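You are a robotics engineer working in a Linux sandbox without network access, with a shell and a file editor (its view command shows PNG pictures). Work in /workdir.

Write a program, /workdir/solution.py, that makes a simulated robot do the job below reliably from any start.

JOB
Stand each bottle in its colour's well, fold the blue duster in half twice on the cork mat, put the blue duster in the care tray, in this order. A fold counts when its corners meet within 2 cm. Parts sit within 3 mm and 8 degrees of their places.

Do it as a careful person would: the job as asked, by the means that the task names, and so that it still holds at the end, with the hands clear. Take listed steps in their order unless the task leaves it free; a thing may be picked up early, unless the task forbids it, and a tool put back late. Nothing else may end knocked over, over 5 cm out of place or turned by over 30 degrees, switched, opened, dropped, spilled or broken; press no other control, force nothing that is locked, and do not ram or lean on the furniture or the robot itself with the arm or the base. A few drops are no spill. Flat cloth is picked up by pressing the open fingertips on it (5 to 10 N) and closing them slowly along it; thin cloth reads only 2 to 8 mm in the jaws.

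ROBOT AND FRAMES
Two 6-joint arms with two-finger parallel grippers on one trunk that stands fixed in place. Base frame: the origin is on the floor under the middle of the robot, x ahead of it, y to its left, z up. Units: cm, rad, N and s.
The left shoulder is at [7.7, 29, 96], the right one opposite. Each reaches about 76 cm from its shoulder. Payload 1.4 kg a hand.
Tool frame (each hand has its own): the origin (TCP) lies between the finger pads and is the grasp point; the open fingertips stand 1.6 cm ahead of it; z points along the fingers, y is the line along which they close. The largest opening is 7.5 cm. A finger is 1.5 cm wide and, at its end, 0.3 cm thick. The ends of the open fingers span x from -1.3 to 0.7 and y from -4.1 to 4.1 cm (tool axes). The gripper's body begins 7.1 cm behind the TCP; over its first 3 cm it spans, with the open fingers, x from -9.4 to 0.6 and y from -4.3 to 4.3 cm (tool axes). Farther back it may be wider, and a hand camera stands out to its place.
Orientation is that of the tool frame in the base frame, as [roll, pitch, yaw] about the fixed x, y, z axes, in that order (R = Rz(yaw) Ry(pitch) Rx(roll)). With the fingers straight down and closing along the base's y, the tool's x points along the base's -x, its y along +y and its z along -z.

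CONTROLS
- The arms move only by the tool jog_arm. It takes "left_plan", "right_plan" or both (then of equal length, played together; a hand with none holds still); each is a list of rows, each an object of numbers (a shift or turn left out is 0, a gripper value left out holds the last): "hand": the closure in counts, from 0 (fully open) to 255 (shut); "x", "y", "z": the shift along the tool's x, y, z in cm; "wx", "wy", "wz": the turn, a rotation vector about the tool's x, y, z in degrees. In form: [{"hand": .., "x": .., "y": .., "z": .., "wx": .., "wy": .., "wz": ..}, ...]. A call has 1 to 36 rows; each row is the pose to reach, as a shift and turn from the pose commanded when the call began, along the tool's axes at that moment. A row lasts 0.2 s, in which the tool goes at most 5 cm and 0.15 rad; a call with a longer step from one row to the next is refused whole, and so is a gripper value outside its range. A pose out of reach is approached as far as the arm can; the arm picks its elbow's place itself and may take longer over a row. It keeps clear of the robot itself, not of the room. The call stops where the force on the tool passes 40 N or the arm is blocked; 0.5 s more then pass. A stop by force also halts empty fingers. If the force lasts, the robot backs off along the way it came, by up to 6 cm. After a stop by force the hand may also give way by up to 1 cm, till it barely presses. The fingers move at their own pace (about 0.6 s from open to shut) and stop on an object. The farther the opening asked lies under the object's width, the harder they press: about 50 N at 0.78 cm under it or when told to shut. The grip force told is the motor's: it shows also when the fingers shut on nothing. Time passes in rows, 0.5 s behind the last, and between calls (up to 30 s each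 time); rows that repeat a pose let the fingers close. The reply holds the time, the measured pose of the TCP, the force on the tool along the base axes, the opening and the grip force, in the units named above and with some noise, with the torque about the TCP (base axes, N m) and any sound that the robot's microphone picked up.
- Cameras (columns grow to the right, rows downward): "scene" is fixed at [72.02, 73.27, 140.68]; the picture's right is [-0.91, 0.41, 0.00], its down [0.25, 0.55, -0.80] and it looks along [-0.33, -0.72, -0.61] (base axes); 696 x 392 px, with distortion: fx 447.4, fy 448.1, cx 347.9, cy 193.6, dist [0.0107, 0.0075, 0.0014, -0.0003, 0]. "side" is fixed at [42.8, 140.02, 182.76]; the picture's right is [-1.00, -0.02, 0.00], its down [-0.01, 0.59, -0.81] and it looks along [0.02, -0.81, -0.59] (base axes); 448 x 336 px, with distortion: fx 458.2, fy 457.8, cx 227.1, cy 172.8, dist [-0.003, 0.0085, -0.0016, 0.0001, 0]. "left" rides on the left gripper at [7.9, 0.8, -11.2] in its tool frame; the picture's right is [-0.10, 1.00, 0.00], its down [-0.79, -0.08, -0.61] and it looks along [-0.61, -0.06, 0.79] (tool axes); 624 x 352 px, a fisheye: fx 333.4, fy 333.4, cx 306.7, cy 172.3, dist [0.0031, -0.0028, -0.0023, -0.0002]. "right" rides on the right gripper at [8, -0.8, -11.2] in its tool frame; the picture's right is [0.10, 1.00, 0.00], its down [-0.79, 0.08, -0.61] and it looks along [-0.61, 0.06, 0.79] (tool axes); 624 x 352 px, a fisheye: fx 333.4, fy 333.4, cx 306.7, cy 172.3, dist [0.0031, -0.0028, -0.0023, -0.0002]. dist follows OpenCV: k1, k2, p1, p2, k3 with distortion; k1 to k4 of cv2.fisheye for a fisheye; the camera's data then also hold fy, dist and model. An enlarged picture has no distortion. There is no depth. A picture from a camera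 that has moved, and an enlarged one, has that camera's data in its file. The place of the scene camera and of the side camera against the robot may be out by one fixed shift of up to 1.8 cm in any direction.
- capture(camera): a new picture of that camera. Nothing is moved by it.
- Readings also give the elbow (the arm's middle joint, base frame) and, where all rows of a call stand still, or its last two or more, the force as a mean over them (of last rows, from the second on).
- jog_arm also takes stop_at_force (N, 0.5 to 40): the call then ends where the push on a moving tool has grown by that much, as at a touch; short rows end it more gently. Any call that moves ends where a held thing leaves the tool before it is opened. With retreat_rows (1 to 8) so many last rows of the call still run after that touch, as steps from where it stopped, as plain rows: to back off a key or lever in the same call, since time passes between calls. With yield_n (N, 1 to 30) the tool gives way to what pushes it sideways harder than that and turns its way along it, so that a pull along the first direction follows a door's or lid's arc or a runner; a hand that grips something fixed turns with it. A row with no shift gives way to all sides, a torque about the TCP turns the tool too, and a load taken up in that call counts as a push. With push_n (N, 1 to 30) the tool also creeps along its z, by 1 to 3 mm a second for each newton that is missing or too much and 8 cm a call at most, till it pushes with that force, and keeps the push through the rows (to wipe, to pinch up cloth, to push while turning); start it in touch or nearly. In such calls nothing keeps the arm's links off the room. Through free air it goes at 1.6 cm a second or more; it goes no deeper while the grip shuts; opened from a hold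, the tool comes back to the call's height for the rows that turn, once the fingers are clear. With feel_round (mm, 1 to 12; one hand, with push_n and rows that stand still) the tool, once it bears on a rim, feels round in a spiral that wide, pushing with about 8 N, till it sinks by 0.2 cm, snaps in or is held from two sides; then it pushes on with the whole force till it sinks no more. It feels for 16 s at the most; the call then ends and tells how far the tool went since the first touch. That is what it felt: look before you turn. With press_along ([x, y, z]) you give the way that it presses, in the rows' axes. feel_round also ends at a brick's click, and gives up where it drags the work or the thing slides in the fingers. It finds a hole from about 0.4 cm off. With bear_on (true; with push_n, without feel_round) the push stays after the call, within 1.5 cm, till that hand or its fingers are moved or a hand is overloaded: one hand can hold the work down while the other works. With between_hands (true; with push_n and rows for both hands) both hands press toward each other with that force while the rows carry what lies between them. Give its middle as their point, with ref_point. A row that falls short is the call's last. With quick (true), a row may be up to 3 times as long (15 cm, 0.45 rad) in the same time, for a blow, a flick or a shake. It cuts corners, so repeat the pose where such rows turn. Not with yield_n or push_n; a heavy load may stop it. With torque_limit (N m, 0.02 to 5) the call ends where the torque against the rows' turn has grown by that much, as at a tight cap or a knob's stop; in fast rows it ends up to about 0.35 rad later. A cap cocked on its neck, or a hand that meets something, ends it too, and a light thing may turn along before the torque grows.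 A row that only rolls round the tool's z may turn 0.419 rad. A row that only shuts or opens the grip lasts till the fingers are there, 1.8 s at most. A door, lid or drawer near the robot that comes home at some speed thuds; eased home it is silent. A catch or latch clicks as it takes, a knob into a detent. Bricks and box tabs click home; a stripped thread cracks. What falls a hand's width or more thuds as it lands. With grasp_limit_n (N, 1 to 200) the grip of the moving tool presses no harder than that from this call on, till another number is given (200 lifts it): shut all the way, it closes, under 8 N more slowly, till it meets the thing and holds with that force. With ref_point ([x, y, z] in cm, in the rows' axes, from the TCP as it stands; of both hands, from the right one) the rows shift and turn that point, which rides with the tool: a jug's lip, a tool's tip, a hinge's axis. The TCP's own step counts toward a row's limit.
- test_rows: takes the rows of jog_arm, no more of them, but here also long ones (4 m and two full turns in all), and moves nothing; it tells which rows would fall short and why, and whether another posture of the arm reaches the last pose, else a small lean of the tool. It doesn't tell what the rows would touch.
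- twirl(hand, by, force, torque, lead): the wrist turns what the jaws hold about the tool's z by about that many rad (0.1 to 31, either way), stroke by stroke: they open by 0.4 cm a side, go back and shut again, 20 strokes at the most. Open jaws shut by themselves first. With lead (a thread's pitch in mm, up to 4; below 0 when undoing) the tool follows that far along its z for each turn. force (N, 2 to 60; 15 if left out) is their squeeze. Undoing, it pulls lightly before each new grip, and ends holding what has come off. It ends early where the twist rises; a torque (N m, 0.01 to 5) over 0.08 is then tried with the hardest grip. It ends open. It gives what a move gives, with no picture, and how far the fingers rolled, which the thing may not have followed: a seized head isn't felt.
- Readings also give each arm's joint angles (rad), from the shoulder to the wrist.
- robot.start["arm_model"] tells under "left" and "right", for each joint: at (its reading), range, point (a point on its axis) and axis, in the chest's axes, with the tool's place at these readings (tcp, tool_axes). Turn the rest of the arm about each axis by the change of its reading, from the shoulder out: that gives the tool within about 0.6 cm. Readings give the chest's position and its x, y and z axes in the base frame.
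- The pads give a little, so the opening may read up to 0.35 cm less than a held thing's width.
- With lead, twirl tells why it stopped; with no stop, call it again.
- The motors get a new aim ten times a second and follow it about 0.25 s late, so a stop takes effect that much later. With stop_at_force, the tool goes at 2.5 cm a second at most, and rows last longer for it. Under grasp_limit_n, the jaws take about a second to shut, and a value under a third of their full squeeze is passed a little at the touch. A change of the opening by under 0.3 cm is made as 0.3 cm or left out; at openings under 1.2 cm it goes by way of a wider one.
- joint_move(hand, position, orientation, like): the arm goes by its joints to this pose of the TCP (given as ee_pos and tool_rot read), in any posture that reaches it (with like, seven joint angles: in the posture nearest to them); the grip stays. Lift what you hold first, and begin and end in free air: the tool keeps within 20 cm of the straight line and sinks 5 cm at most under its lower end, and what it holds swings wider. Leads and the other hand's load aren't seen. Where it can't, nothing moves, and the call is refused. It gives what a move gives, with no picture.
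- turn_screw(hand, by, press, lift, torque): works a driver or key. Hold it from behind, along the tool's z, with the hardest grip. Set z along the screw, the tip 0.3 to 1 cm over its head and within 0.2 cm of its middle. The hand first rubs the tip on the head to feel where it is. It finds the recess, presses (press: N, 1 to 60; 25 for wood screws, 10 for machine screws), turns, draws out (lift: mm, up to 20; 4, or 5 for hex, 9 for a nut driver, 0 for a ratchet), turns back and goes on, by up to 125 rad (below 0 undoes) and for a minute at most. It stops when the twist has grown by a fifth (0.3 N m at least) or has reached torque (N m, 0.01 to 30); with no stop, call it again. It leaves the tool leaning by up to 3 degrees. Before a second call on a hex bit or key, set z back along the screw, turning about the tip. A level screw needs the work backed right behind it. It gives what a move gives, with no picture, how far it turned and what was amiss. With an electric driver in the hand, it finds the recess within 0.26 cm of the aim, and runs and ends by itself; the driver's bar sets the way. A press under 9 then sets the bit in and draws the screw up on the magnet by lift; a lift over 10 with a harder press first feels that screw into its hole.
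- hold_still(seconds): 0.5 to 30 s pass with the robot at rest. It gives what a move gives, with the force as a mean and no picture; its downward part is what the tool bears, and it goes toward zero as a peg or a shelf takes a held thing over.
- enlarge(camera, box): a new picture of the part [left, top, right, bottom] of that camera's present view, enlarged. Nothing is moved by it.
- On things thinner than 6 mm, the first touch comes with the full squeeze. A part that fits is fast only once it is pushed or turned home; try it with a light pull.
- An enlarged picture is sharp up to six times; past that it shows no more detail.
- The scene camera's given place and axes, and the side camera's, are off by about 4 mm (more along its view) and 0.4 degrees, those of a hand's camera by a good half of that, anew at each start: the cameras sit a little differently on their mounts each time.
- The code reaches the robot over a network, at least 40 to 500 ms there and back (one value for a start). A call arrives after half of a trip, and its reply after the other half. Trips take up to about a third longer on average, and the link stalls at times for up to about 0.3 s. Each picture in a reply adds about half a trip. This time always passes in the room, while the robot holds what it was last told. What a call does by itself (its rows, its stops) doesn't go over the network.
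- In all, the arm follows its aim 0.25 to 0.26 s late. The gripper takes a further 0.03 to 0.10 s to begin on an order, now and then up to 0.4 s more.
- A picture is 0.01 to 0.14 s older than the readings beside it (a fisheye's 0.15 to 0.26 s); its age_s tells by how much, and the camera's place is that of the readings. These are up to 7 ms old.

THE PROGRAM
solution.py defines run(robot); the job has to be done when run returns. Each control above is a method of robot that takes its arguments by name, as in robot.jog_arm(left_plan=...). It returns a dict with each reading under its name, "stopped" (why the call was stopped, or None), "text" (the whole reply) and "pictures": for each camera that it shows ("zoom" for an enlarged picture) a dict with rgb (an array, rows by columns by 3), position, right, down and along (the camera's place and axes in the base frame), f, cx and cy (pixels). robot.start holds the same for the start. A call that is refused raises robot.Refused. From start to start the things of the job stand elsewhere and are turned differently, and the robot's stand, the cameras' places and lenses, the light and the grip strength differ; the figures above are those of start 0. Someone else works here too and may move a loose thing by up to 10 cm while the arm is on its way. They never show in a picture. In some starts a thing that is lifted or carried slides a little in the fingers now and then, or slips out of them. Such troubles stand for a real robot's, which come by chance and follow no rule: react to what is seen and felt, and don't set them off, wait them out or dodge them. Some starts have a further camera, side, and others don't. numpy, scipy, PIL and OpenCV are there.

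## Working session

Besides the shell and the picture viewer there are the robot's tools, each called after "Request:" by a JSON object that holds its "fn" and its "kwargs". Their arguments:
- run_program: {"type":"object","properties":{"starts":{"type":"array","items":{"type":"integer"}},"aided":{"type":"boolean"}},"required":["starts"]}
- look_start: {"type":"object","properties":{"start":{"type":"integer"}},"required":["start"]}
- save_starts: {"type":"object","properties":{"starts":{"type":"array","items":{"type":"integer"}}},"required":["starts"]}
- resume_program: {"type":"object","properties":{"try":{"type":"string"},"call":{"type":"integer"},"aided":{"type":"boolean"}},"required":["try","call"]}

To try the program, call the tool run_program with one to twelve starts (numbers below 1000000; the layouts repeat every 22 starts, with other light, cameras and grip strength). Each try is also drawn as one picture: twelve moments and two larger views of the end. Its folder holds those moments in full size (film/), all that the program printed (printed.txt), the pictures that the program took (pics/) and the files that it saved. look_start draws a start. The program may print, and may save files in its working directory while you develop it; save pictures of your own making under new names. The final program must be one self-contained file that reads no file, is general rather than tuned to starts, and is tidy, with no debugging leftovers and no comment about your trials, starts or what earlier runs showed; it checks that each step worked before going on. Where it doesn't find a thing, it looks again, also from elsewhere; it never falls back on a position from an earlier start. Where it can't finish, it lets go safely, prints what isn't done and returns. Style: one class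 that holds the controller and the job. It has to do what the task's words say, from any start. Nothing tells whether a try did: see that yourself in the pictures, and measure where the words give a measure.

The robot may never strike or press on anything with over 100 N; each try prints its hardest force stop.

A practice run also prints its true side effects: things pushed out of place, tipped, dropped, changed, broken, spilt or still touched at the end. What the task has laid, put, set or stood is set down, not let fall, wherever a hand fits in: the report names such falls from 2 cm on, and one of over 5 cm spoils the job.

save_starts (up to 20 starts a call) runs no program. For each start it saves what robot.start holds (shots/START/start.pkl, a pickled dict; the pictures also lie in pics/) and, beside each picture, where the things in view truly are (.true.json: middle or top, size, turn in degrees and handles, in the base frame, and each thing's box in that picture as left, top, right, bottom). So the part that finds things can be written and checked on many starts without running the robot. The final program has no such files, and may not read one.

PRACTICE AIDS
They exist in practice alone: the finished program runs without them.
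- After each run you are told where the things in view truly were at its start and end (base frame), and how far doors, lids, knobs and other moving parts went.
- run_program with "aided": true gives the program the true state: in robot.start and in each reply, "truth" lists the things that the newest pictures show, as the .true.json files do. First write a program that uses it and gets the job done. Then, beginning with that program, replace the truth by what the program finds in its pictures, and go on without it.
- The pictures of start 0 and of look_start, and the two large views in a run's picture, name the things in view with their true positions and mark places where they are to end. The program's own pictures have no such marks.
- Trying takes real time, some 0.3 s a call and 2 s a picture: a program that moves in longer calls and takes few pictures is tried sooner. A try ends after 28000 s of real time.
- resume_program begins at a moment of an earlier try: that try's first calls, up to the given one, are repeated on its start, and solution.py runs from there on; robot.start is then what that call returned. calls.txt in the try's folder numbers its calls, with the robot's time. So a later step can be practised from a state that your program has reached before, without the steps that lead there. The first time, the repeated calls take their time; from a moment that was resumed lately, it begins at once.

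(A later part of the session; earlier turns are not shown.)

```bash
cd /workdir; for s in 221 222 223 227 228 231; do echo "== $s"; grep -E "VARIANT|HALVES|RIMS|BOX [12]|EXP (survey1|survey2|hung2|laid2|pinched4)" runs/094_start$s/log.txt | cut -c1-200; done
```

```text
== 221
VARIANT {walk: ((5, 1.20), (9, 1.50), (7, 1.10)), lift1: 1.50}
HALVES left 7.00 7.27 -0.27
HALVES right 7.37 7.13 0.23
BOX 1 None 1 [-15.87 -19.94] 0.00 [14.6 29.6] 1.01 [1.13 0.28 0.14 0.28]
EXP survey1 ((-1.60, 9.40, 0.70), (-1.40, -19.60, 0.70), (-1.90, -19.80, 0.80), (-1.90, 8.40, 0.60)) d [ 0.5  1.  28.  28.2 29.  29.2] 3D [ 1.  29.2]
HALVES left 6.17 7.57 -1.40
RIMS 6.40 6.90 -0.50
RIMS 6.00 7.20 -1.20
RIMS 6.00 5.90 0.10
EXP hung2 ((9.20, 3.90, 4.60), (11.30, 5.90, 5.10), (11.30, 4.80, 3.00), (10.10, 4.40, 3.80)) d [1.  1.1 1.3 1.9 2.3 2.9] 3D [1.5 2.9]
EXP laid2 ((1.30, 6.60, 0.40), (1.00, 7.50, 0.60), (3.00, 6.60, 0.70), (1.70, 5.40, 0.20)) d [0.9 1.3 1.7 1.8 2.2 2.2] 3D [1.3 2.2]
BOX 2 None None [-11.67  -7.39] 0.00 [14.4 14.8] 0.95 [0.71 0.71 0.28 2.12]
EXP survey2 ((1.30, 6.60, 0.40), (1.00, 7.50, 0.60), (3.00, 6.60, 0.70), (1.70, 5.40, 0.20)) d [0.9 1.3 1.7 1.8 2.2 2.2] 3D [1.3 2.2]
EXP pinched4 ((1.00, 6.50, 0.40), (0.50, 6.10, 0.90), (2.70, 6.60, 0.80), (1.50, 5.30, 0.20)) d [0.6 1.3 1.3 1.7 1.8 2.3] 3D [1.3 2.3]
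EXP hung2 ((-1.90, 2.90, 0.10), (8.70, 4.00, 3.20), (10.40, 7.80, 3.30), (0.40, 2.40, 0.20)) d [ 2.4  4.2  8.5 10.7 11.4 13.2] 3D [ 4.2 13.6]
EXP laid2 ((-2.60, 2.80, 0.10), (3.30, 4.00, 2.50), (3.50, 6.00, 0.70), (-0.80, 2.10, 0.20)) d [1.9 2.  4.5 5.8 6.  6.9] 3D [2.7 6.9]
BOX 2 None None [-10.46  -6.63] -3.27 [13.95 13.96] 0.86 [ 1.39 -0.81 -0.07  3.78]
EXP survey2 ((-2.60, 2.80, 0.10), (3.40, 4.10, 2.80), (3.50, 6.40, 1.40), (-0.80, 2.10, 0.20)) d [1.9 2.3 4.7 6.1 6.1 7.1] 3D [2.7 7.2]
EXP pinched4 ((-2.80, 2.60, 0.10), (3.20, 4.00, 2.80), (3.10, 6.40, 1.80), (-0.80, 2.10, 0.20)) d [2.1 2.4 4.4 5.8 6.2 7. ] 3D [2.6 7.2]
EXP hung2 ((12.20, 5.40, 1.70), (6.70, -1.70, 0.10), (2.10, -3.50, 0.10), (11.10, 5.50, 2.20)) d [ 1.1  4.9  8.4  9.  12.7 13.5] 3D [ 4.9 13.6]
EXP laid2 ((2.30, 5.90, 0.10), (4.40, 2.90, 1.50), (1.30, -4.70, 0.10), (1.70, 10.80, 2.00)) d [ 3.7  4.9  8.2  8.3 10.6 15.5] 3D [ 5.3 15.6]
BOX 2 None None [ -2.29 -11.34] 36.19 [14.54 16.58] 0.80 [-0.48  3.14  0.81  3.82]
EXP survey2 ((2.20, 6.10, 0.80), (4.40, 2.70, 1.80), (1.30, -4.70, 0.10), (2.10, 10.00, 1.30)) d [ 3.9  4.   7.7  8.  10.8 14.7] 3D [ 4.2 14.8]
EXP pinched4 ((2.10, 6.20, 0.70), (4.50, 2.80, 1.40), (1.40, -4.90, 0.10), (1.80, 10.00, 0.90)) d [ 3.8  4.2  7.7  8.3 11.1 14.9] 3D [ 4.2 14.9]
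EXP hung2 ((1.60, 5.10, 0.10), (16.20, 5.10, 7.80), (17.30, 2.10, 7.10), (-2.60, 4.90, 1.10)) d [ 3.2  4.2 14.6 16.  18.8 20.1] 3D [ 4.3 21. ]
EXP laid2 ((1.90, 4.40, 0.60), (-1.90, 7.00, 0.10), (-3.00, 11.10, 0.10), (-2.40, 4.00, 1.10)) d [3.  4.2 4.3 4.6 7.1 8.3] 3D [4.2 8.3]
BOX 2 None None [-11.36  -0.53] -32.59 [16.43 13.76] 0.89 [ 3.36 -0.59  0.29  0.42]
EXP survey2 ((1.90, 4.40, 0.60), (-1.80, 7.00, 0.10), (-3.00, 11.20, 0.10), (-2.00, 4.00, 1.00)) d [3.  3.9 4.4 4.5 7.3 8.4] 3D [3.9 8.4]
== 222
VARIANT {walk: ((4.50, 1.30), (7.80, 1.60)), lift2: 2.20}
HALVES left 6.37 6.33 0.03
HALVES right 6.63 nan nan
BOX 1 None 1 [-13.64 -20.  ] 0.00 [14.2 29.8] 1.01 [0.71 0.42 0.42 0.28]
EXP survey1 ((0.30, 9.50, 0.10), (0.30, 9.20, 0.40), (0.40, -19.50, 0.60), (0.00, -19.80, 0.60)) d [ 0.3  0.5 28.7 29.  29.  29.3] 3D [ 0.5 29.3]
HALVES left 7.37 6.70 0.67
RIMS 5.90 6.60 -0.70
RIMS 5.70 6.10 -0.40
EXP hung2 ((12.70, 3.90, 2.50), (11.50, 3.50, 3.30), (13.40, 4.70, 3.80), (14.40, 3.40, 2.20)) d [1.1 1.3 1.6 1.8 2.2 2.9] 3D [1.7 3.1]
EXP laid2 ((3.90, 6.10, 0.20), (2.90, 6.00, 0.10), (2.40, 7.00, 0.10), (4.10, 4.80, 1.20)) d [1.  1.1 1.3 1.7 1.7 2.8] 3D [1.1 3. ]
BOX 2 None None [-10.36  -7.9 ] 2.73 [14.91 14.16] 0.93 [ 0.94  0.96 -0.11  2.6 ]
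EXP survey2 ((3.90, 6.10, 0.20), (2.90, 6.00, 0.10), (2.40, 7.00, 0.10), (4.20, 4.80, 1.20)) d [1.  1.1 1.3 1.7 1.8 2.8] 3D [1.1 3. ]
EXP pinched4 ((3.80, 6.20, 0.20), (2.80, 6.10, 0.10), (3.10, 5.80, 0.50), (4.20, 4.80, 1.20)) d [0.4 0.8 1.  1.5 1.5 1.9] 3D [0.9 2.2]
EXP hung2 ((0.60, 5.00, 0.30), (0.10, 4.20, 0.10), (11.40, 4.50, 2.10), (12.10, 4.60, 2.40)) d [ 0.7  0.9 10.8 11.3 11.5 12. ] 3D [ 1.  12.2]
EXP laid2 ((-0.30, 4.70, 0.30), (-0.10, 4.20, 0.10), (4.70, 5.10, 0.70), (4.10, 5.20, 0.10)) d [0.5 0.6 4.3 4.4 4.9 5. ] 3D [0.9 5. ]
BOX 2 None None [-9.84 -7.17] 0.00 [14.6  13.72] 0.85 [1.13 0.79 0.28 5.18]
EXP survey2 ((-0.30, 4.80, 0.20), (0.00, 4.20, 0.10), (4.60, 5.20, 0.70), (4.00, 5.30, 0.10)) d [0.6 0.7 4.1 4.3 4.7 4.9] 3D [0.9 4.9]
EXP pinched4 ((-0.40, 4.70, 0.20), (-0.20, 4.20, 0.10), (4.60, 5.30, 0.70), (3.80, 5.50, 0.10)) d [0.5 0.8 4.2 4.3 4.9 5. ] 3D [1.  5.1]
EXP hung2 ((13.40, 5.30, 7.90), (14.40, 6.20, 4.60), (8.50, 3.80, 0.40), (2.30, 6.00, 0.10)) d [ 1.3  5.1  6.4  6.6 11.1 12.1] 3D [ 6.6 13.6]
EXP laid2 ((-1.50, 6.70, 0.50), (-0.50, 9.40, 0.40), (8.30, 3.80, 0.10), (-2.20, 5.10, 0.10)) d [ 1.7  2.9  4.6 10.2 10.4 10.6] 3D [ 2.9 10.6]
BOX 2 None None [-13.28  -0.6 ] -18.82 [19.84 12.18] 0.90 [0.94 0.55 2.1  2.51]
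EXP survey2 ((-1.60, 6.70, 0.50), (-1.40, 9.20, 0.10), (8.30, 3.80, 0.10), (-2.20, 5.10, 0.10)) d [ 1.7  2.5  4.2 10.3 10.6 11.1] 3D [ 2.5 11.1]
BOX 2 None None [-13.4  -0.9] -19.65 [19.73 12.45] 0.90 [0.75 0.33 2.44 2.72]
EXP survey2 ((-1.70, 6.90, 0.40), (-1.80, 9.40, 0.10), (8.20, 3.80, 0.10), (-2.20, 5.10, 0.10)) d [ 1.9  2.5  4.3 10.4 10.5 11.5] 3D [ 2.5 11.5]
== 223
VARIANT {}
HALVES left 6.53 6.83 -0.30
HALVES right 7.17 7.17 0.00
BOX 1 None 1 [ -9.79 -19.72] 0.00 [14.6 29.6] 1.02 [0.57 0.85 0.28 0.28]
EXP survey1 ((4.50, 9.90, 0.40), (4.60, 9.50, 0.40), (4.30, -19.30, 1.50), (4.70, -19.10, 0.10)) d [ 0.4  0.4 28.6 28.8 29.  29.2] 3D [ 1.5 29.2]
HALVES left 6.77 6.00 0.77
RIMS 6.10 6.20 -0.10
EXP hung2 ((16.90, 4.80, 2.30), (15.40, 4.90, 3.30), (19.40, 5.10, 3.80), (18.40, 4.80, 2.60)) d [1.  1.5 1.5 2.5 3.  4. ] 3D [1.6 4. ]
EXP laid2 ((9.70, 7.10, 0.10), (8.30, 7.30, 0.10), (8.50, 6.50, 1.70), (9.30, 6.40, 0.30)) d [0.8 0.8 0.8 1.3 1.3 1.4] 3D [1.4 2.1]
BOX 2 None 2 [-7.07 -5.27] -7.52 [14.93 14.63] 0.99 [0.3  1.27 0.63 0.53]
EXP survey2 ((9.70, 7.10, 0.10), (8.30, 7.30, 0.10), (8.50, 6.50, 1.70), (9.30, 6.40, 0.30)) d [0.8 0.8 0.8 1.3 1.3 1.4] 3D [1.4 2.1]
EXP pinched4 ((9.70, 6.80, 0.10), (8.40, 7.30, 0.10), (10.10, 3.70, 1.20), (9.60, 5.40, 0.40)) d [1.4 1.4 1.8 2.2 3.1 4. ] 3D [1.4 4.1]
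EXP hung2 ((9.80, 6.80, 0.10), (8.10, 7.30, 0.10), (12.60, 6.50, 7.00), (17.20, 5.80, 4.30)) d [1.8 2.8 4.6 4.7 7.5 9.2] 3D [ 5.4 10.1]
EXP laid2 ((9.80, 6.60, 0.10), (8.10, 7.30, 0.10), (4.00, 10.40, 0.10), (7.10, 8.10, 1.60)) d [1.3 1.8 3.1 3.9 5.1 6.9] 3D [2.  6.9]
BOX 2 None None [ 0.19 -9.62] 27.10 [14.51 16.43] 0.84 [ 1.63  3.69 -0.03  3.57]
EXP survey2 ((9.80, 6.60, 0.10), (8.10, 7.30, 0.10), (4.20, 10.50, 0.10), (7.30, 8.20, 1.70)) d [1.2 1.8 3.  3.9 5.  6.8] 3D [2.  6.8]
BOX 2 None None [ 0.66 -9.89] 28.93 [14.59 15.97] 0.87 [1.65 3.25 0.15 3.32]
EXP survey2 ((9.90, 6.30, 0.10), (8.10, 7.10, 0.10), (4.40, 10.00, 0.10), (7.50, 7.80, 2.00)) d [0.9 2.  2.8 3.8 4.7 6.6] 3D [2.1 6.6]
BOX 2 None None [ 1.01 -9.03] 32.66 [14.7  14.61] 0.90 [1.64 2.52 0.19 2.9 ]
EXP survey2 ((10.00, 6.70, 0.10), (8.20, 7.60, 0.10), (4.30, 9.90, 0.10), (7.30, 8.00, 2.40)) d [1.  2.  3.  3.6 4.5 6.5] 3D [2.5 6.5]
== 227
VARIANT {walk: ((5, 1.20), (9, 1.50), (7, 1.10)), lift1: 1.50}
HALVES left 6.53 7.00 -0.47
HALVES right 6.97 2.37 4.60
HALVES left 6.67 6.87 -0.20
HALVES right 6.80 5.50 1.30
BOX 1 None 1 [-10.97 -19.92] 2.54 [14.26 29.54] 1.01 [0.4  0.72 0.31 0.21]
EXP survey1 ((1.90, 10.00, 0.10), (2.00, 10.20, 0.70), (2.70, -19.20, 0.80), (2.20, -19.50, 0.10)) d [ 0.2  0.6 29.2 29.4 29.5 29.7] 3D [ 0.9 29.7]
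HALVES left 6.90 6.67 0.23
RIMS 6.00 7.20 -1.20
RIMS 6.10 7.30 -1.20
RIMS 5.50 5.90 -0.40
EXP hung2 ((13.60, 4.70, 3.00), (12.30, 4.30, 4.10), (14.60, 5.40, 5.30), (15.20, 4.80, 3.20)) d [0.8 1.2 1.4 1.6 2.5 2.9] 3D [1.7 3.1]
EXP laid2 ((5.80, 7.40, 0.10), (3.10, 6.50, 0.10), (4.00, 8.00, 1.00), (5.70, 6.80, 0.50)) d [0.6 1.7 1.9 2.1 2.6 2.8] 3D [2.  2.8]
BOX 2 None None [-9.13 -6.17] 2.49 [15.52 13.61] 0.91 [0.8  0.8  0.09 3.6 ]
EXP survey2 ((5.80, 7.40, 0.10), (3.10, 6.50, 0.10), (4.10, 8.10, 1.00), (5.70, 6.80, 0.40)) d [0.6 1.8 1.9 2.1 2.6 2.8] 3D [2.  2.8]
EXP pinched4 ((5.90, 6.80, 0.10), (3.10, 6.00, 0.10), (5.40, 5.90, 1.30), (5.80, 6.00, 0.30)) d [0.4 0.8 1.  2.3 2.7 2.9] 3D [1.1 2.9]
EXP hung2 ((4.80, 7.20, 0.10), (2.30, 5.30, 0.10), (11.80, 7.80, 5.20), (14.40, 5.90, 2.60)) d [ 3.1  3.2  7.   9.7  9.8 12.1] 3D [ 4.1 12.4]
EXP laid2 ((4.00, 7.20, 0.10), (2.00, 5.40, 0.10), (4.70, 7.30, 1.70), (7.00, 5.10, 2.20)) d [0.7 2.7 3.2 3.3 3.7 5. ] 3D [2.7 5.4]
== 228
VARIANT {walk: ((4.50, 1.30), (7.80, 1.60)), lift2: 2.20}
HALVES left 7.00 6.83 0.17
HALVES right 6.90 7.27 -0.37
BOX 1 None 1 [-16.08 -20.12] 0.00 [14.4 29.8] 1.00 [ 1.41  0.57  0.42 -0.14]
EXP survey1 ((-2.10, -19.80, 0.10), (-2.20, -20.10, 0.20), (-1.70, 8.80, 1.80), (-2.80, 8.60, 0.90)) d [ 0.3  1.1 28.4 28.6 28.7 28.9] 3D [ 1.4 28.9]
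HALVES left 5.67 6.93 -1.27
RIMS 5.60 6.20 -0.60
RIMS 5.80 5.80 0.00
EXP hung2 ((10.90, 4.70, 2.30), (11.10, 5.10, 3.30), (9.60, 4.40, 3.50), (10.50, 3.20, 3.20)) d [0.4 1.3 1.5 1.6 1.7 2. ] 3D [1.5 2. ]
EXP laid2 ((2.50, 6.60, 0.10), (1.60, 7.10, 0.70), (1.30, 5.20, 0.10), (1.40, 4.40, 0.10)) d [0.8 1.  1.8 1.9 2.5 2.7] 3D [1.2 2.8]
BOX 2 None 2 [-11.07  -9.33] 5.19 [14.76 15.02] 0.98 [0.35 1.31 0.59 0.86]
EXP survey2 ((2.60, 6.60, 0.10), (1.70, 7.10, 0.60), (1.30, 5.20, 0.10), (1.50, 4.40, 0.10)) d [0.8 1.  1.9 1.9 2.5 2.7] 3D [1.1 2.8]
BOX 2 None 2 [-11.45  -8.25] 3.81 [14.8 13.9] 0.99 [0.35 0.83 0.51 0.58]
EXP survey2 ((2.60, 6.40, 0.10), (1.70, 6.80, 0.60), (1.30, 5.20, 0.10), (1.50, 4.30, 0.10)) d [0.9 1.  1.6 1.8 2.4 2.5] 3D [1.1 2.6]
EXP pinched4 ((2.40, 5.90, 0.50), (1.50, 5.20, 0.80), (1.30, 5.20, 0.10), (1.50, 4.20, 0.10)) d [0.2 1.  1.  1.1 1.3 1.9] 3D [1. 2.]
EXP hung2 ((11.50, 2.80, 0.50), (9.30, 2.40, 3.70), (-1.50, 2.60, 0.10), (-1.10, 2.70, 0.10)) d [ 0.4  2.2 10.4 10.8 12.6 13. ] 3D [ 3.9 13. ]
EXP laid2 ((4.80, 3.00, 0.40), (1.30, 4.80, 1.30), (-1.30, 2.10, 0.10), (-1.90, 2.70, 0.20)) d [0.8 3.7 3.8 3.9 6.2 6.7] 3D [3.9 6.7]
BOX 2 None None [-10.87  -2.28] -24.34 [14.05 11.13] 0.93 [ 1.42 -1.07  1.32  0.94]
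EXP survey2 ((5.00, 3.00, 0.20), (1.50, 4.80, 1.20), (-1.30, 2.10, 0.10), (-1.90, 2.70, 0.30)) d [0.8 3.9 3.9 4.  6.4 6.9] 3D [4.  6.9]
EXP pinched4 ((4.20, 1.20, 0.10), (2.10, 3.80, 1.80), (-1.30, 2.30, 0.10), (-1.90, 2.80, 0.40)) d [0.8 3.3 3.7 4.1 5.6 6.3] 3D [3.7 6.3]
EXP hung2 ((2.90, 1.00, 0.90), (1.40, -2.60, 0.20), (7.60, 3.50, 0.10), (7.90, 4.20, 0.10)) d [0.8 3.9 5.3 5.9 8.7 9.4] 3D [4.  9.4]
EXP laid2 ((2.50, 1.20, 0.10), (1.40, -2.50, 0.10), (4.50, 8.20, 0.10), (4.60, 6.50, 0.10)) d [ 1.7  3.9  5.7  7.3  9.6 11.1] 3D [ 3.9 11.1]
BOX 2 None None [ -4.24 -11.25] 26.56 [15.56 17.01] 0.87 [0.27 4.17 0.83 3.16]
EXP survey2 ((2.60, 1.20, 0.10), (1.40, -2.50, 0.20), (4.50, 8.20, 0.10), (4.60, 6.50, 0.10)) d [ 1.7  3.9  5.7  7.3  9.6 11.1] 3D [ 3.9 11.1]
== 231
VARIANT {walk: ((4.50, 1.30), (7.80, 1.60)), lift2: 2.20}
HALVES left 6.83 6.80 0.03
HALVES right 7.53 6.90 0.63
BOX 1 None 1 [-14.48 -20.1 ] 0.00 [14.2 29.8] 1.02 [ 0.57  0.57  0.28 -0.  ]
EXP survey1 ((-0.20, 9.40, 0.10), (-0.40, 9.50, 0.90), (-0.40, -18.90, 1.80), (-0.90, -19.00, 1.20)) d [ 0.2  0.5 28.3 28.4 28.4 28.5] 3D [ 0.8 28.5]
HALVES left 6.77 7.43 -0.67
RIMS 7.10 7.10 0.00
RIMS 6.60 7.10 -0.50
EXP hung2 ((12.30, 3.70, 1.50), (11.20, 3.30, 2.10), (13.60, 5.40, 2.90), (13.90, 4.20, 1.80)) d [1.2 1.2 1.7 2.1 2.8 3.2] 3D [1.7 3.3]
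EXP laid2 ((5.40, 5.90, 0.30), (4.60, 5.80, 0.10), (4.10, 7.30, 1.50), (4.50, 5.80, 1.70)) d [0.1 0.8 0.9 1.6 1.6 1.9] 3D [1.6 2.3]
BOX 2 None 2 [-9.68 -8.15] 0.00 [14.94 15.2 ] 0.97 [0.94 1.09 0.14 0.85]
EXP survey2 ((5.40, 5.90, 0.30), (4.60, 5.80, 0.10), (4.10, 7.30, 1.60), (4.50, 5.80, 1.70)) d [0.1 0.8 0.9 1.6 1.6 1.9] 3D [1.6 2.3]
EXP pinched4 ((5.10, 5.80, 0.30), (4.30, 5.70, 0.10), (3.80, 6.50, 1.40), (4.10, 5.50, 1.70)) d [0.3 0.8 0.9 1.  1.  1.5] 3D [1.1 1.8]
EXP hung2 ((4.60, 2.60, 0.10), (2.60, 3.00, 0.10), (11.20, 3.70, 1.40), (12.40, 3.60, 1.70)) d [1.2 2.  6.7 7.9 8.6 9.8] 3D [2.  9.9]
EXP laid2 ((2.30, 3.10, 0.50), (0.90, 2.40, 0.10), (5.10, 5.10, 2.20), (4.70, 5.90, 2.80)) d [0.9 1.6 3.4 3.7 5.  5.2] 3D [1.6 5.8]
BOX 2 None None [-11.86   0.49] -31.48 [17.06 11.22] 0.83 [ 3.61 -1.05  1.42  2.17]
EXP survey2 ((2.30, 3.10, 0.50), (0.90, 2.40, 0.10), (5.10, 5.20, 2.10), (4.80, 6.00, 2.80)) d [0.9 1.6 3.5 3.8 5.  5.3] 3D [1.6 6. ]
BOX 2 None None [-9.57 -7.13] -2.53 [13.48 14.92] 0.82 [ 1.3  -1.12  0.42  4.55]
EXP survey2 ((2.20, 3.00, 0.40), (0.90, 2.40, 0.10), (5.00, 5.70, 0.70), (4.70, 6.50, 1.40)) d [0.9 1.4 3.9 4.3 5.3 5.6] 3D [1.5 5.7]
EXP pinched4 ((2.10, 2.90, 0.40), (0.90, 2.30, 0.10), (4.90, 5.80, 0.50), (4.50, 6.60, 1.20)) d [0.9 1.3 4.  4.4 5.3 5.6] 3D [1.4 5.7]
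EXP hung2 ((14.50, 2.30, 1.30), (13.90, 3.50, 0.10), (5.10, 3.90, 0.10), (3.90, 4.20, 0.80)) d [ 1.2  1.3  8.8  9.5 10.  10.8] 3D [ 1.8 10.8]
EXP laid2 ((4.90, 4.20, 2.60), (6.10, 6.70, 0.50), (3.90, 2.60, 0.10), (2.50, 3.30, 0.70)) d [1.6 1.9 2.6 2.8 4.7 5. ] 3D [3.1 5. ]
BOX 2 None None [-10.4    1.01] -26.57 [14.85 12.61] 0.89 [2.15 0.19 2.09 1.9 ]
EXP survey2 ((5.10, 4.40, 2.00), (6.20, 6.80, 0.30), (3.90, 2.60, 0.10), (2.50, 3.20, 0.80)) d [1.5 2.2 2.6 2.9 4.8 5.2] 3D [2.9 5.2]
```

```bash
cd /workdir; for s in 220 224 225 226 229 230; do echo "== $s"; grep -E "VARIANT|HALVES|RIMS|BOX|EXP (survey1|survey2|hung2|laid2|pinched4)" runs/094_start$s/log.txt | cut -c1-170; done
```

```text
== 220
VARIANT {}
BOX 0 None None [ 0.22 -8.42] 3.01 [ 8.77 17.6 ] 0.78 [2.4  2.51 0.42 0.3 ]
BOX 0 left None [-9.13 -6.18] 0.00 [13.59 27.98] 0.75 [1.83 1.55 3.81 3.67]
BOX 0 None None [-9.51 -5.71] -5.15 [13.39 29.2 ] 0.81 [-0.14  1.72  4.92  3.54]
BOX 0 right None [-19.84 -24.64] 30.85 [26.2 13.5] 0.80 [ 4.08 -0.93  0.36  4.28]
BOX 0 left None [ -7.71 -10.29] 24.02 [19.69 24.17] 0.78 [-0.81 -0.81  8.11  4.04]
BOX 0 None None [-16.55 -19.85] 11.67 [25.41 28.95] 0.94 [ 1.75  0.96  3.06 -0.54]
== 224
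VARIANT {walk: ((5, 1.20), (9, 1.50), (7, 1.10)), lift1: 1.50}
BOX 0 None None [  2.98 -11.22] 19.77 [ 8.26 19.52] 0.92 [-0.17  0.91  1.7   0.76]
BOX 0 None None [  3.04 -11.65] 24.72 [ 8.64 20.19] 0.91 [0.29 1.06 1.2  1.21]
BOX 0 left None [-13.88 -12.73] -12.53 [13.75 14.15] 0.92 [1.22 2.64 0.99 0.09]
BOX 0 right None [-12.21  -9.94] -36.25 [21.6  24.97] 0.74 [ 9.51 -0.91  0.53  0.14]
BOX 0 left None [-16.19 -25.37] 7.72 [25.67 28.41] 0.94 [1.32 4.56 0.76 0.3 ]
BOX 0 None None [-16.09 -25.54] 8.13 [28.65 28.79] 0.93 [0.16 6.48 0.86 0.7 ]
BOX 0 left None [-15.93 -16.33] 18.44 [19.91 14.34] 0.86 [2.39 3.16 3.34 1.07]
BOX 0 right None [-17.3  -24.43] -2.71 [17.95 31.54] 0.82 [-0.67  0.33  3.74  6.22]
== 225
VARIANT {walk: ((4.50, 1.30), (7.80, 1.60)), lift2: 2.20}
BOX 0 None None [  1.77 -11.02] 2.86 [ 8.09 19.05] 0.90 [ 2.54  2.02 -0.48  0.12]
BOX 0 right None [-15.1  -16.69] 14.04 [22.29  9.85] 0.87 [ 3.48 -0.06  0.08  0.45]
BOX 0 left None [ -8.83 -20.19] 33.41 [21.34 23.59] 0.83 [-0.04  5.31  0.19  2.07]
BOX 0 None None [ -6.23 -19.59] 41.76 [24.21 24.31] 0.80 [-1.02  8.73  0.11  1.12]
BOX 0 left None [-11.84 -11.87] 7.42 [17.82 32.65] 0.67 [-2.43 -0.5   9.75  5.9 ]
BOX 0 None None [-16.77  -0.98] -32.25 [21.69 24.33] 0.71 [11.25  1.17 -1.18  0.47]
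BOX 0 left None [-21.31 -11.79] -40.18 [16.07 18.33] 0.82 [-0.27  6.33  1.84  1.35]
== 226
VARIANT {}
BOX 0 None None [ -8.4  -15.03] 6.84 [ 8.75 20.12] 0.88 [1.41 2.36 1.31 0.04]
BOX 0 left None [  5.34 -11.63] 42.23 [20.94 14.26] 0.92 [-0.99  4.47 -0.02 -0.43]
BOX 0 right None [-13.32 -13.02] -16.93 [24.18 27.  ] 0.92 [ 2.97 -0.8   1.88  0.11]
BOX 0 None 0 [-15.67 -19.48] 0.00 [29.2 29.4] 0.98 [0.42 1.56 1.84 0.28]
BOX 0 None 0 [-15.76 -19.52] 0.00 [29.2 29.4] 0.98 [0.42 1.41 1.56 0.28]
HALVES left 7.03 6.90 0.13
HALVES right 6.97 7.60 -0.63
BOX 1 None 1 [-10.03 -19.89] 1.86 [14.52 29.58] 1.00 [ 0.5   0.56  0.26 -0.12]
EXP survey1 ((4.00, -19.30, 0.10), (4.20, -19.00, 0.90), (3.60, 10.20, 0.80), (3.60, 9.50, 0.60)) d [ 0.4  0.7 28.5 28.8 29.2 29.5] 3D [ 0.9 29.5]
HALVES left 5.07 7.17 -2.10
RIMS 4.30 7.40 -3.10
BOX 1 None None [-12.96 -16.97] -1.74 [15.06 23.34] 0.99 [0.62 0.59 0.45 0.4 ]
EXP survey1 ((1.20, -17.60, 0.10), (1.30, -17.20, 0.90), (2.00, 6.90, 0.80), (2.00, 6.40, 0.60)) d [ 0.4  0.5 23.6 24.  24.1 24.5] 3D [ 0.9 24.5]
== 229
VARIANT {}
BOX 0 None None [  2.16 -16.31] 11.48 [ 7.04 20.87] 0.87 [0.84 1.84 0.58 0.11]
BOX 0 left None [  6.78 -17.49] 41.88 [20.44 24.52] 0.70 [-0.99 11.36  0.73 -1.1 ]
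BOX 0 right None [ -2.8  -23.69] 42.02 [24.84 15.13] 0.70 [-0.41  7.16 -0.92  6.15]
BOX 0 left None [ -5.54 -22.42] 39.52 [25.09 15.47] 0.81 [-0.98  4.5  -0.39  7.05]
BOX 0 right None [-10.58 -24.06] 5.27 [12.9  27.71] 0.82 [ 0.94 -0.85  2.29  3.27]
BOX 0 None None [-10.95 -27.12] 2.91 [12.56 30.52] 0.81 [ 1.05 -1.28  1.53  5.67]
BOX 0 left None [-12.18 -22.59] 2.90 [15.08 31.05] 0.72 [-0.48 -0.43  6.52  6.34]
== 230
VARIANT {walk: ((5, 1.20), (9, 1.50), (7, 1.10)), lift1: 1.50}
BOX 0 None None [  3.02 -14.22] 8.94 [ 8.36 19.99] 0.78 [ 2.96  2.73 -0.18  0.01]
BOX 0 left None [ 13.1  -20.13] 30.96 [22.26 27.58] 0.85 [0.44 6.99 0.85 0.95]
BOX 0 right None [-7.55 -7.93] -21.50 [22.74 19.81] 0.86 [ 0.16 -0.07  4.67 -0.05]
BOX 0 None 0 [ -9.85 -18.95] 1.36 [29.34 29.3 ] 1.00 [0.5  0.44 0.13 0.21]
HALVES left 6.37 6.93 -0.57
HALVES right 7.03 7.47 -0.43
BOX 1 None 1 [ -5.81 -19.75] 2.05 [14.46 29.61] 1.00 [0.38 0.61 0.22 0.38]
EXP survey1 ((7.90, -19.40, 0.10), (8.20, -19.20, 0.30), (7.60, 10.40, 0.70), (7.60, 9.90, 0.10)) d [ 0.4  0.5 29.1 29.3 29.6 29.8] 3D [ 0.8 29.8]
HALVES left 5.93 8.20 -2.27
RIMS 5.80 8.30 -2.50
RIMS 4.90 8.00 -3.10
BOX 1 None None [ -8.12 -17.59] 0.00 [14.8 23.8] 0.99 [0.28 0.71 0.71 0.42]
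EXP survey1 ((5.90, -17.80, 0.10), (5.70, -17.40, 0.30), (6.20, 6.50, 0.50), (5.70, 7.10, 0.10)) d [ 0.4  0.8 23.9 24.3 24.5 24.9] 3D [ 0.9 24.9]
BOX 1 None None [ -8.23 -17.62] 0.00 [15. 24.] 0.97 [0.57 0.71 0.85 0.57]
EXP survey1 ((5.90, -17.80, 0.10), (5.70, -17.40, 0.30), (6.20, 6.50, 0.50), (5.70, 7.10, 0.10)) d [ 0.4  0.8 23.9 24.3 24.5 24.9] 3D [ 0.9 24.9]
BOX 1 None None [ -8.23 -17.53] -0.60 [14.84 24.  ] 0.98 [0.57 0.62 0.75 0.51]
EXP survey1 ((5.90, -17.80, 0.10), (5.70, -17.40, 0.30), (6.20, 6.50, 0.50), (5.70, 7.10, 0.10)) d [ 0.4  0.8 23.9 24.3 24.5 24.9] 3D [ 0.9 24.9]
BOX 1 None None [ -8.21 -17.51] 0.00 [15.  23.9] 0.97 [0.57 0.77 0.85 0.49]
EXP survey1 ((5.90, -17.80, 0.10), (5.70, -17.40, 0.30), (6.20, 6.50, 0.50), (5.70, 7.10, 0.10)) d [ 0.4  0.8 23.9 24.3 24.5 24.9] 3D [ 0.9 24.9]
```

```bash
cd /workdir; for r in 084 085 086 087 088 089 090 091 092 093; do for d in runs/${r}_start*; do l=$(grep -E "EXP survey2" $d/log.txt 2>/dev/null| sed 's/.* d \[\(.*\)\] 3D.*/\1/' | awk '{printf "%s ", $NF}'); t=$(grep -E "EXP tray" $d/log.txt 2>/dev/null| sed 's/.* d \[\(.*\)\] 3D.*/\1/' | awk '{printf "%s ", $NF}'); [ -n "$l" ] && echo "$(basename $d) : $l | tray $t | $(grep VARIANT $d/log.txt | cut -c1-110)"; done; done
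```

```text
086_start66 : 1.9  | tray 1.7  | VARIANT {iron: 1}
087_start89 : 5.2  | tray 6.1  | VARIANT {bite0: 2.60, bite: 2.30, irons: ((0.70, 7, 0), (0.70, 7, 8))}
087_start91 : 4.5  | tray  | VARIANT {bite: 2.90, irons: ((0.70, 7, 8), (0.70, 14, 2))}
087_start93 : 3.3  | tray  | VARIANT {bite0: 2.30, bite: 1.80, irons: ((0.70, 7, 8), (0.70, 14, 2))}
087_start94 : 2.  | tray 3.3  | VARIANT {bite: 2.90, irons: ((-1.40, 7, 0), (1.50, 7, 8))}
087_start95 : 6.6  | tray  | VARIANT {bite0: 2.60, bite: 2.30, irons: ((-1.40, 7, 0), (1.50, 7, 8))}
087_start96 : 3.4  | tray 1.3  | VARIANT {bite0: 2.30, bite: 1.80, irons: ((-1.40, 7, 0), (1.50, 7, 8))}
087_start97 : 5.6  | tray  | VARIANT {bite: 2.90, irons: ((-1.40, 12, 0), (-1.40, 12, 0))}
087_start98 : 2.1  | tray 1.7  | VARIANT {bite0: 2.60, bite: 2.30, irons: ((-1.40, 12, 0), (-1.40, 12, 0))}
087_start99 : 3.5  | tray 5.9  | VARIANT {bite0: 2.30, bite: 1.80, irons: ((-1.40, 12, 0), (-1.40, 12, 0))}
088_start110 : 5.8 4.  | tray 1.6  | VARIANT {}
088_start112 : 2.9 3. 8.9  | tray 17.8  | VARIANT {lift: 3.00, lift_lean: 0.30}
088_start113 : 10.4 9. 9. 9. 9. 9. 9. 9.  | tray  | VARIANT {turn: drag}
088_start116 : 19.4  | tray  | VARIANT {}
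088_start119 : 2.4 4.7  | tray 6.7  | VARIANT {turn: drag}
090_start133 : 7.6  | tray 9.8  | VARIANT {} 01:39:55
091_start154 : 5.2  | tray 4.5  | VARIANT {lean1: 0.85}
091_start157 : 2.8  | tray 0.8  | VARIANT {lean1: 0.55, width2: 5.50}
092_start177 : 2.2 1.7  | tray 1.6  | VARIANT {walk: ((5, 1.20), (9, 1.50), (12.50, 1.30)), lean2: 0.90}
092_start178 : 6.3 15.  | tray 13.1  | VARIANT {lean1: 0.85, walk: ((6, 1.10))}
092_start180 : 3.1 6.7  | tray 6.2  | VARIANT {walk: ((5, 1.20), (9, 1.50), (12.50, 1.30))}
092_start181 : 3.8 4.  | tray 3.1  | VARIANT {walk: ((6, 1.10)), lean2: 0.90}
092_start182 : 4.8 6.  | tray 4.2  | VARIANT {lean1: 0.85}
092_start184 : 4.6 3.3  | tray 3.1  | VARIANT {walk: ((6, 1.10))}
092_start197 : 3. 12.8  | tray  | VARIANT {lean1: 0.85, walk: ((6, 1.10)), lean2: 0.90}
093_start198 : 2.9 2.2  | tray 3.7  | VARIANT {lean2: 0.90}
093_start203 : 24.  | tray  | VARIANT {lean2: 0.65}
093_start204 : 1.8 1.4  | tray 1.9  | VARIANT {lean2: 0.90, even: ((10, 2.50), (6, 3), (0, 2.30))}
093_start206 : 1.8 1.7  | tray 4.2  | VARIANT {lean2: 0.90}
093_start208 : 2.4 2.7  | tray 3.5  | VARIANT {lean2: 0.90, even: ((10, 2.50), (6, 3), (0, 2.30))}
```

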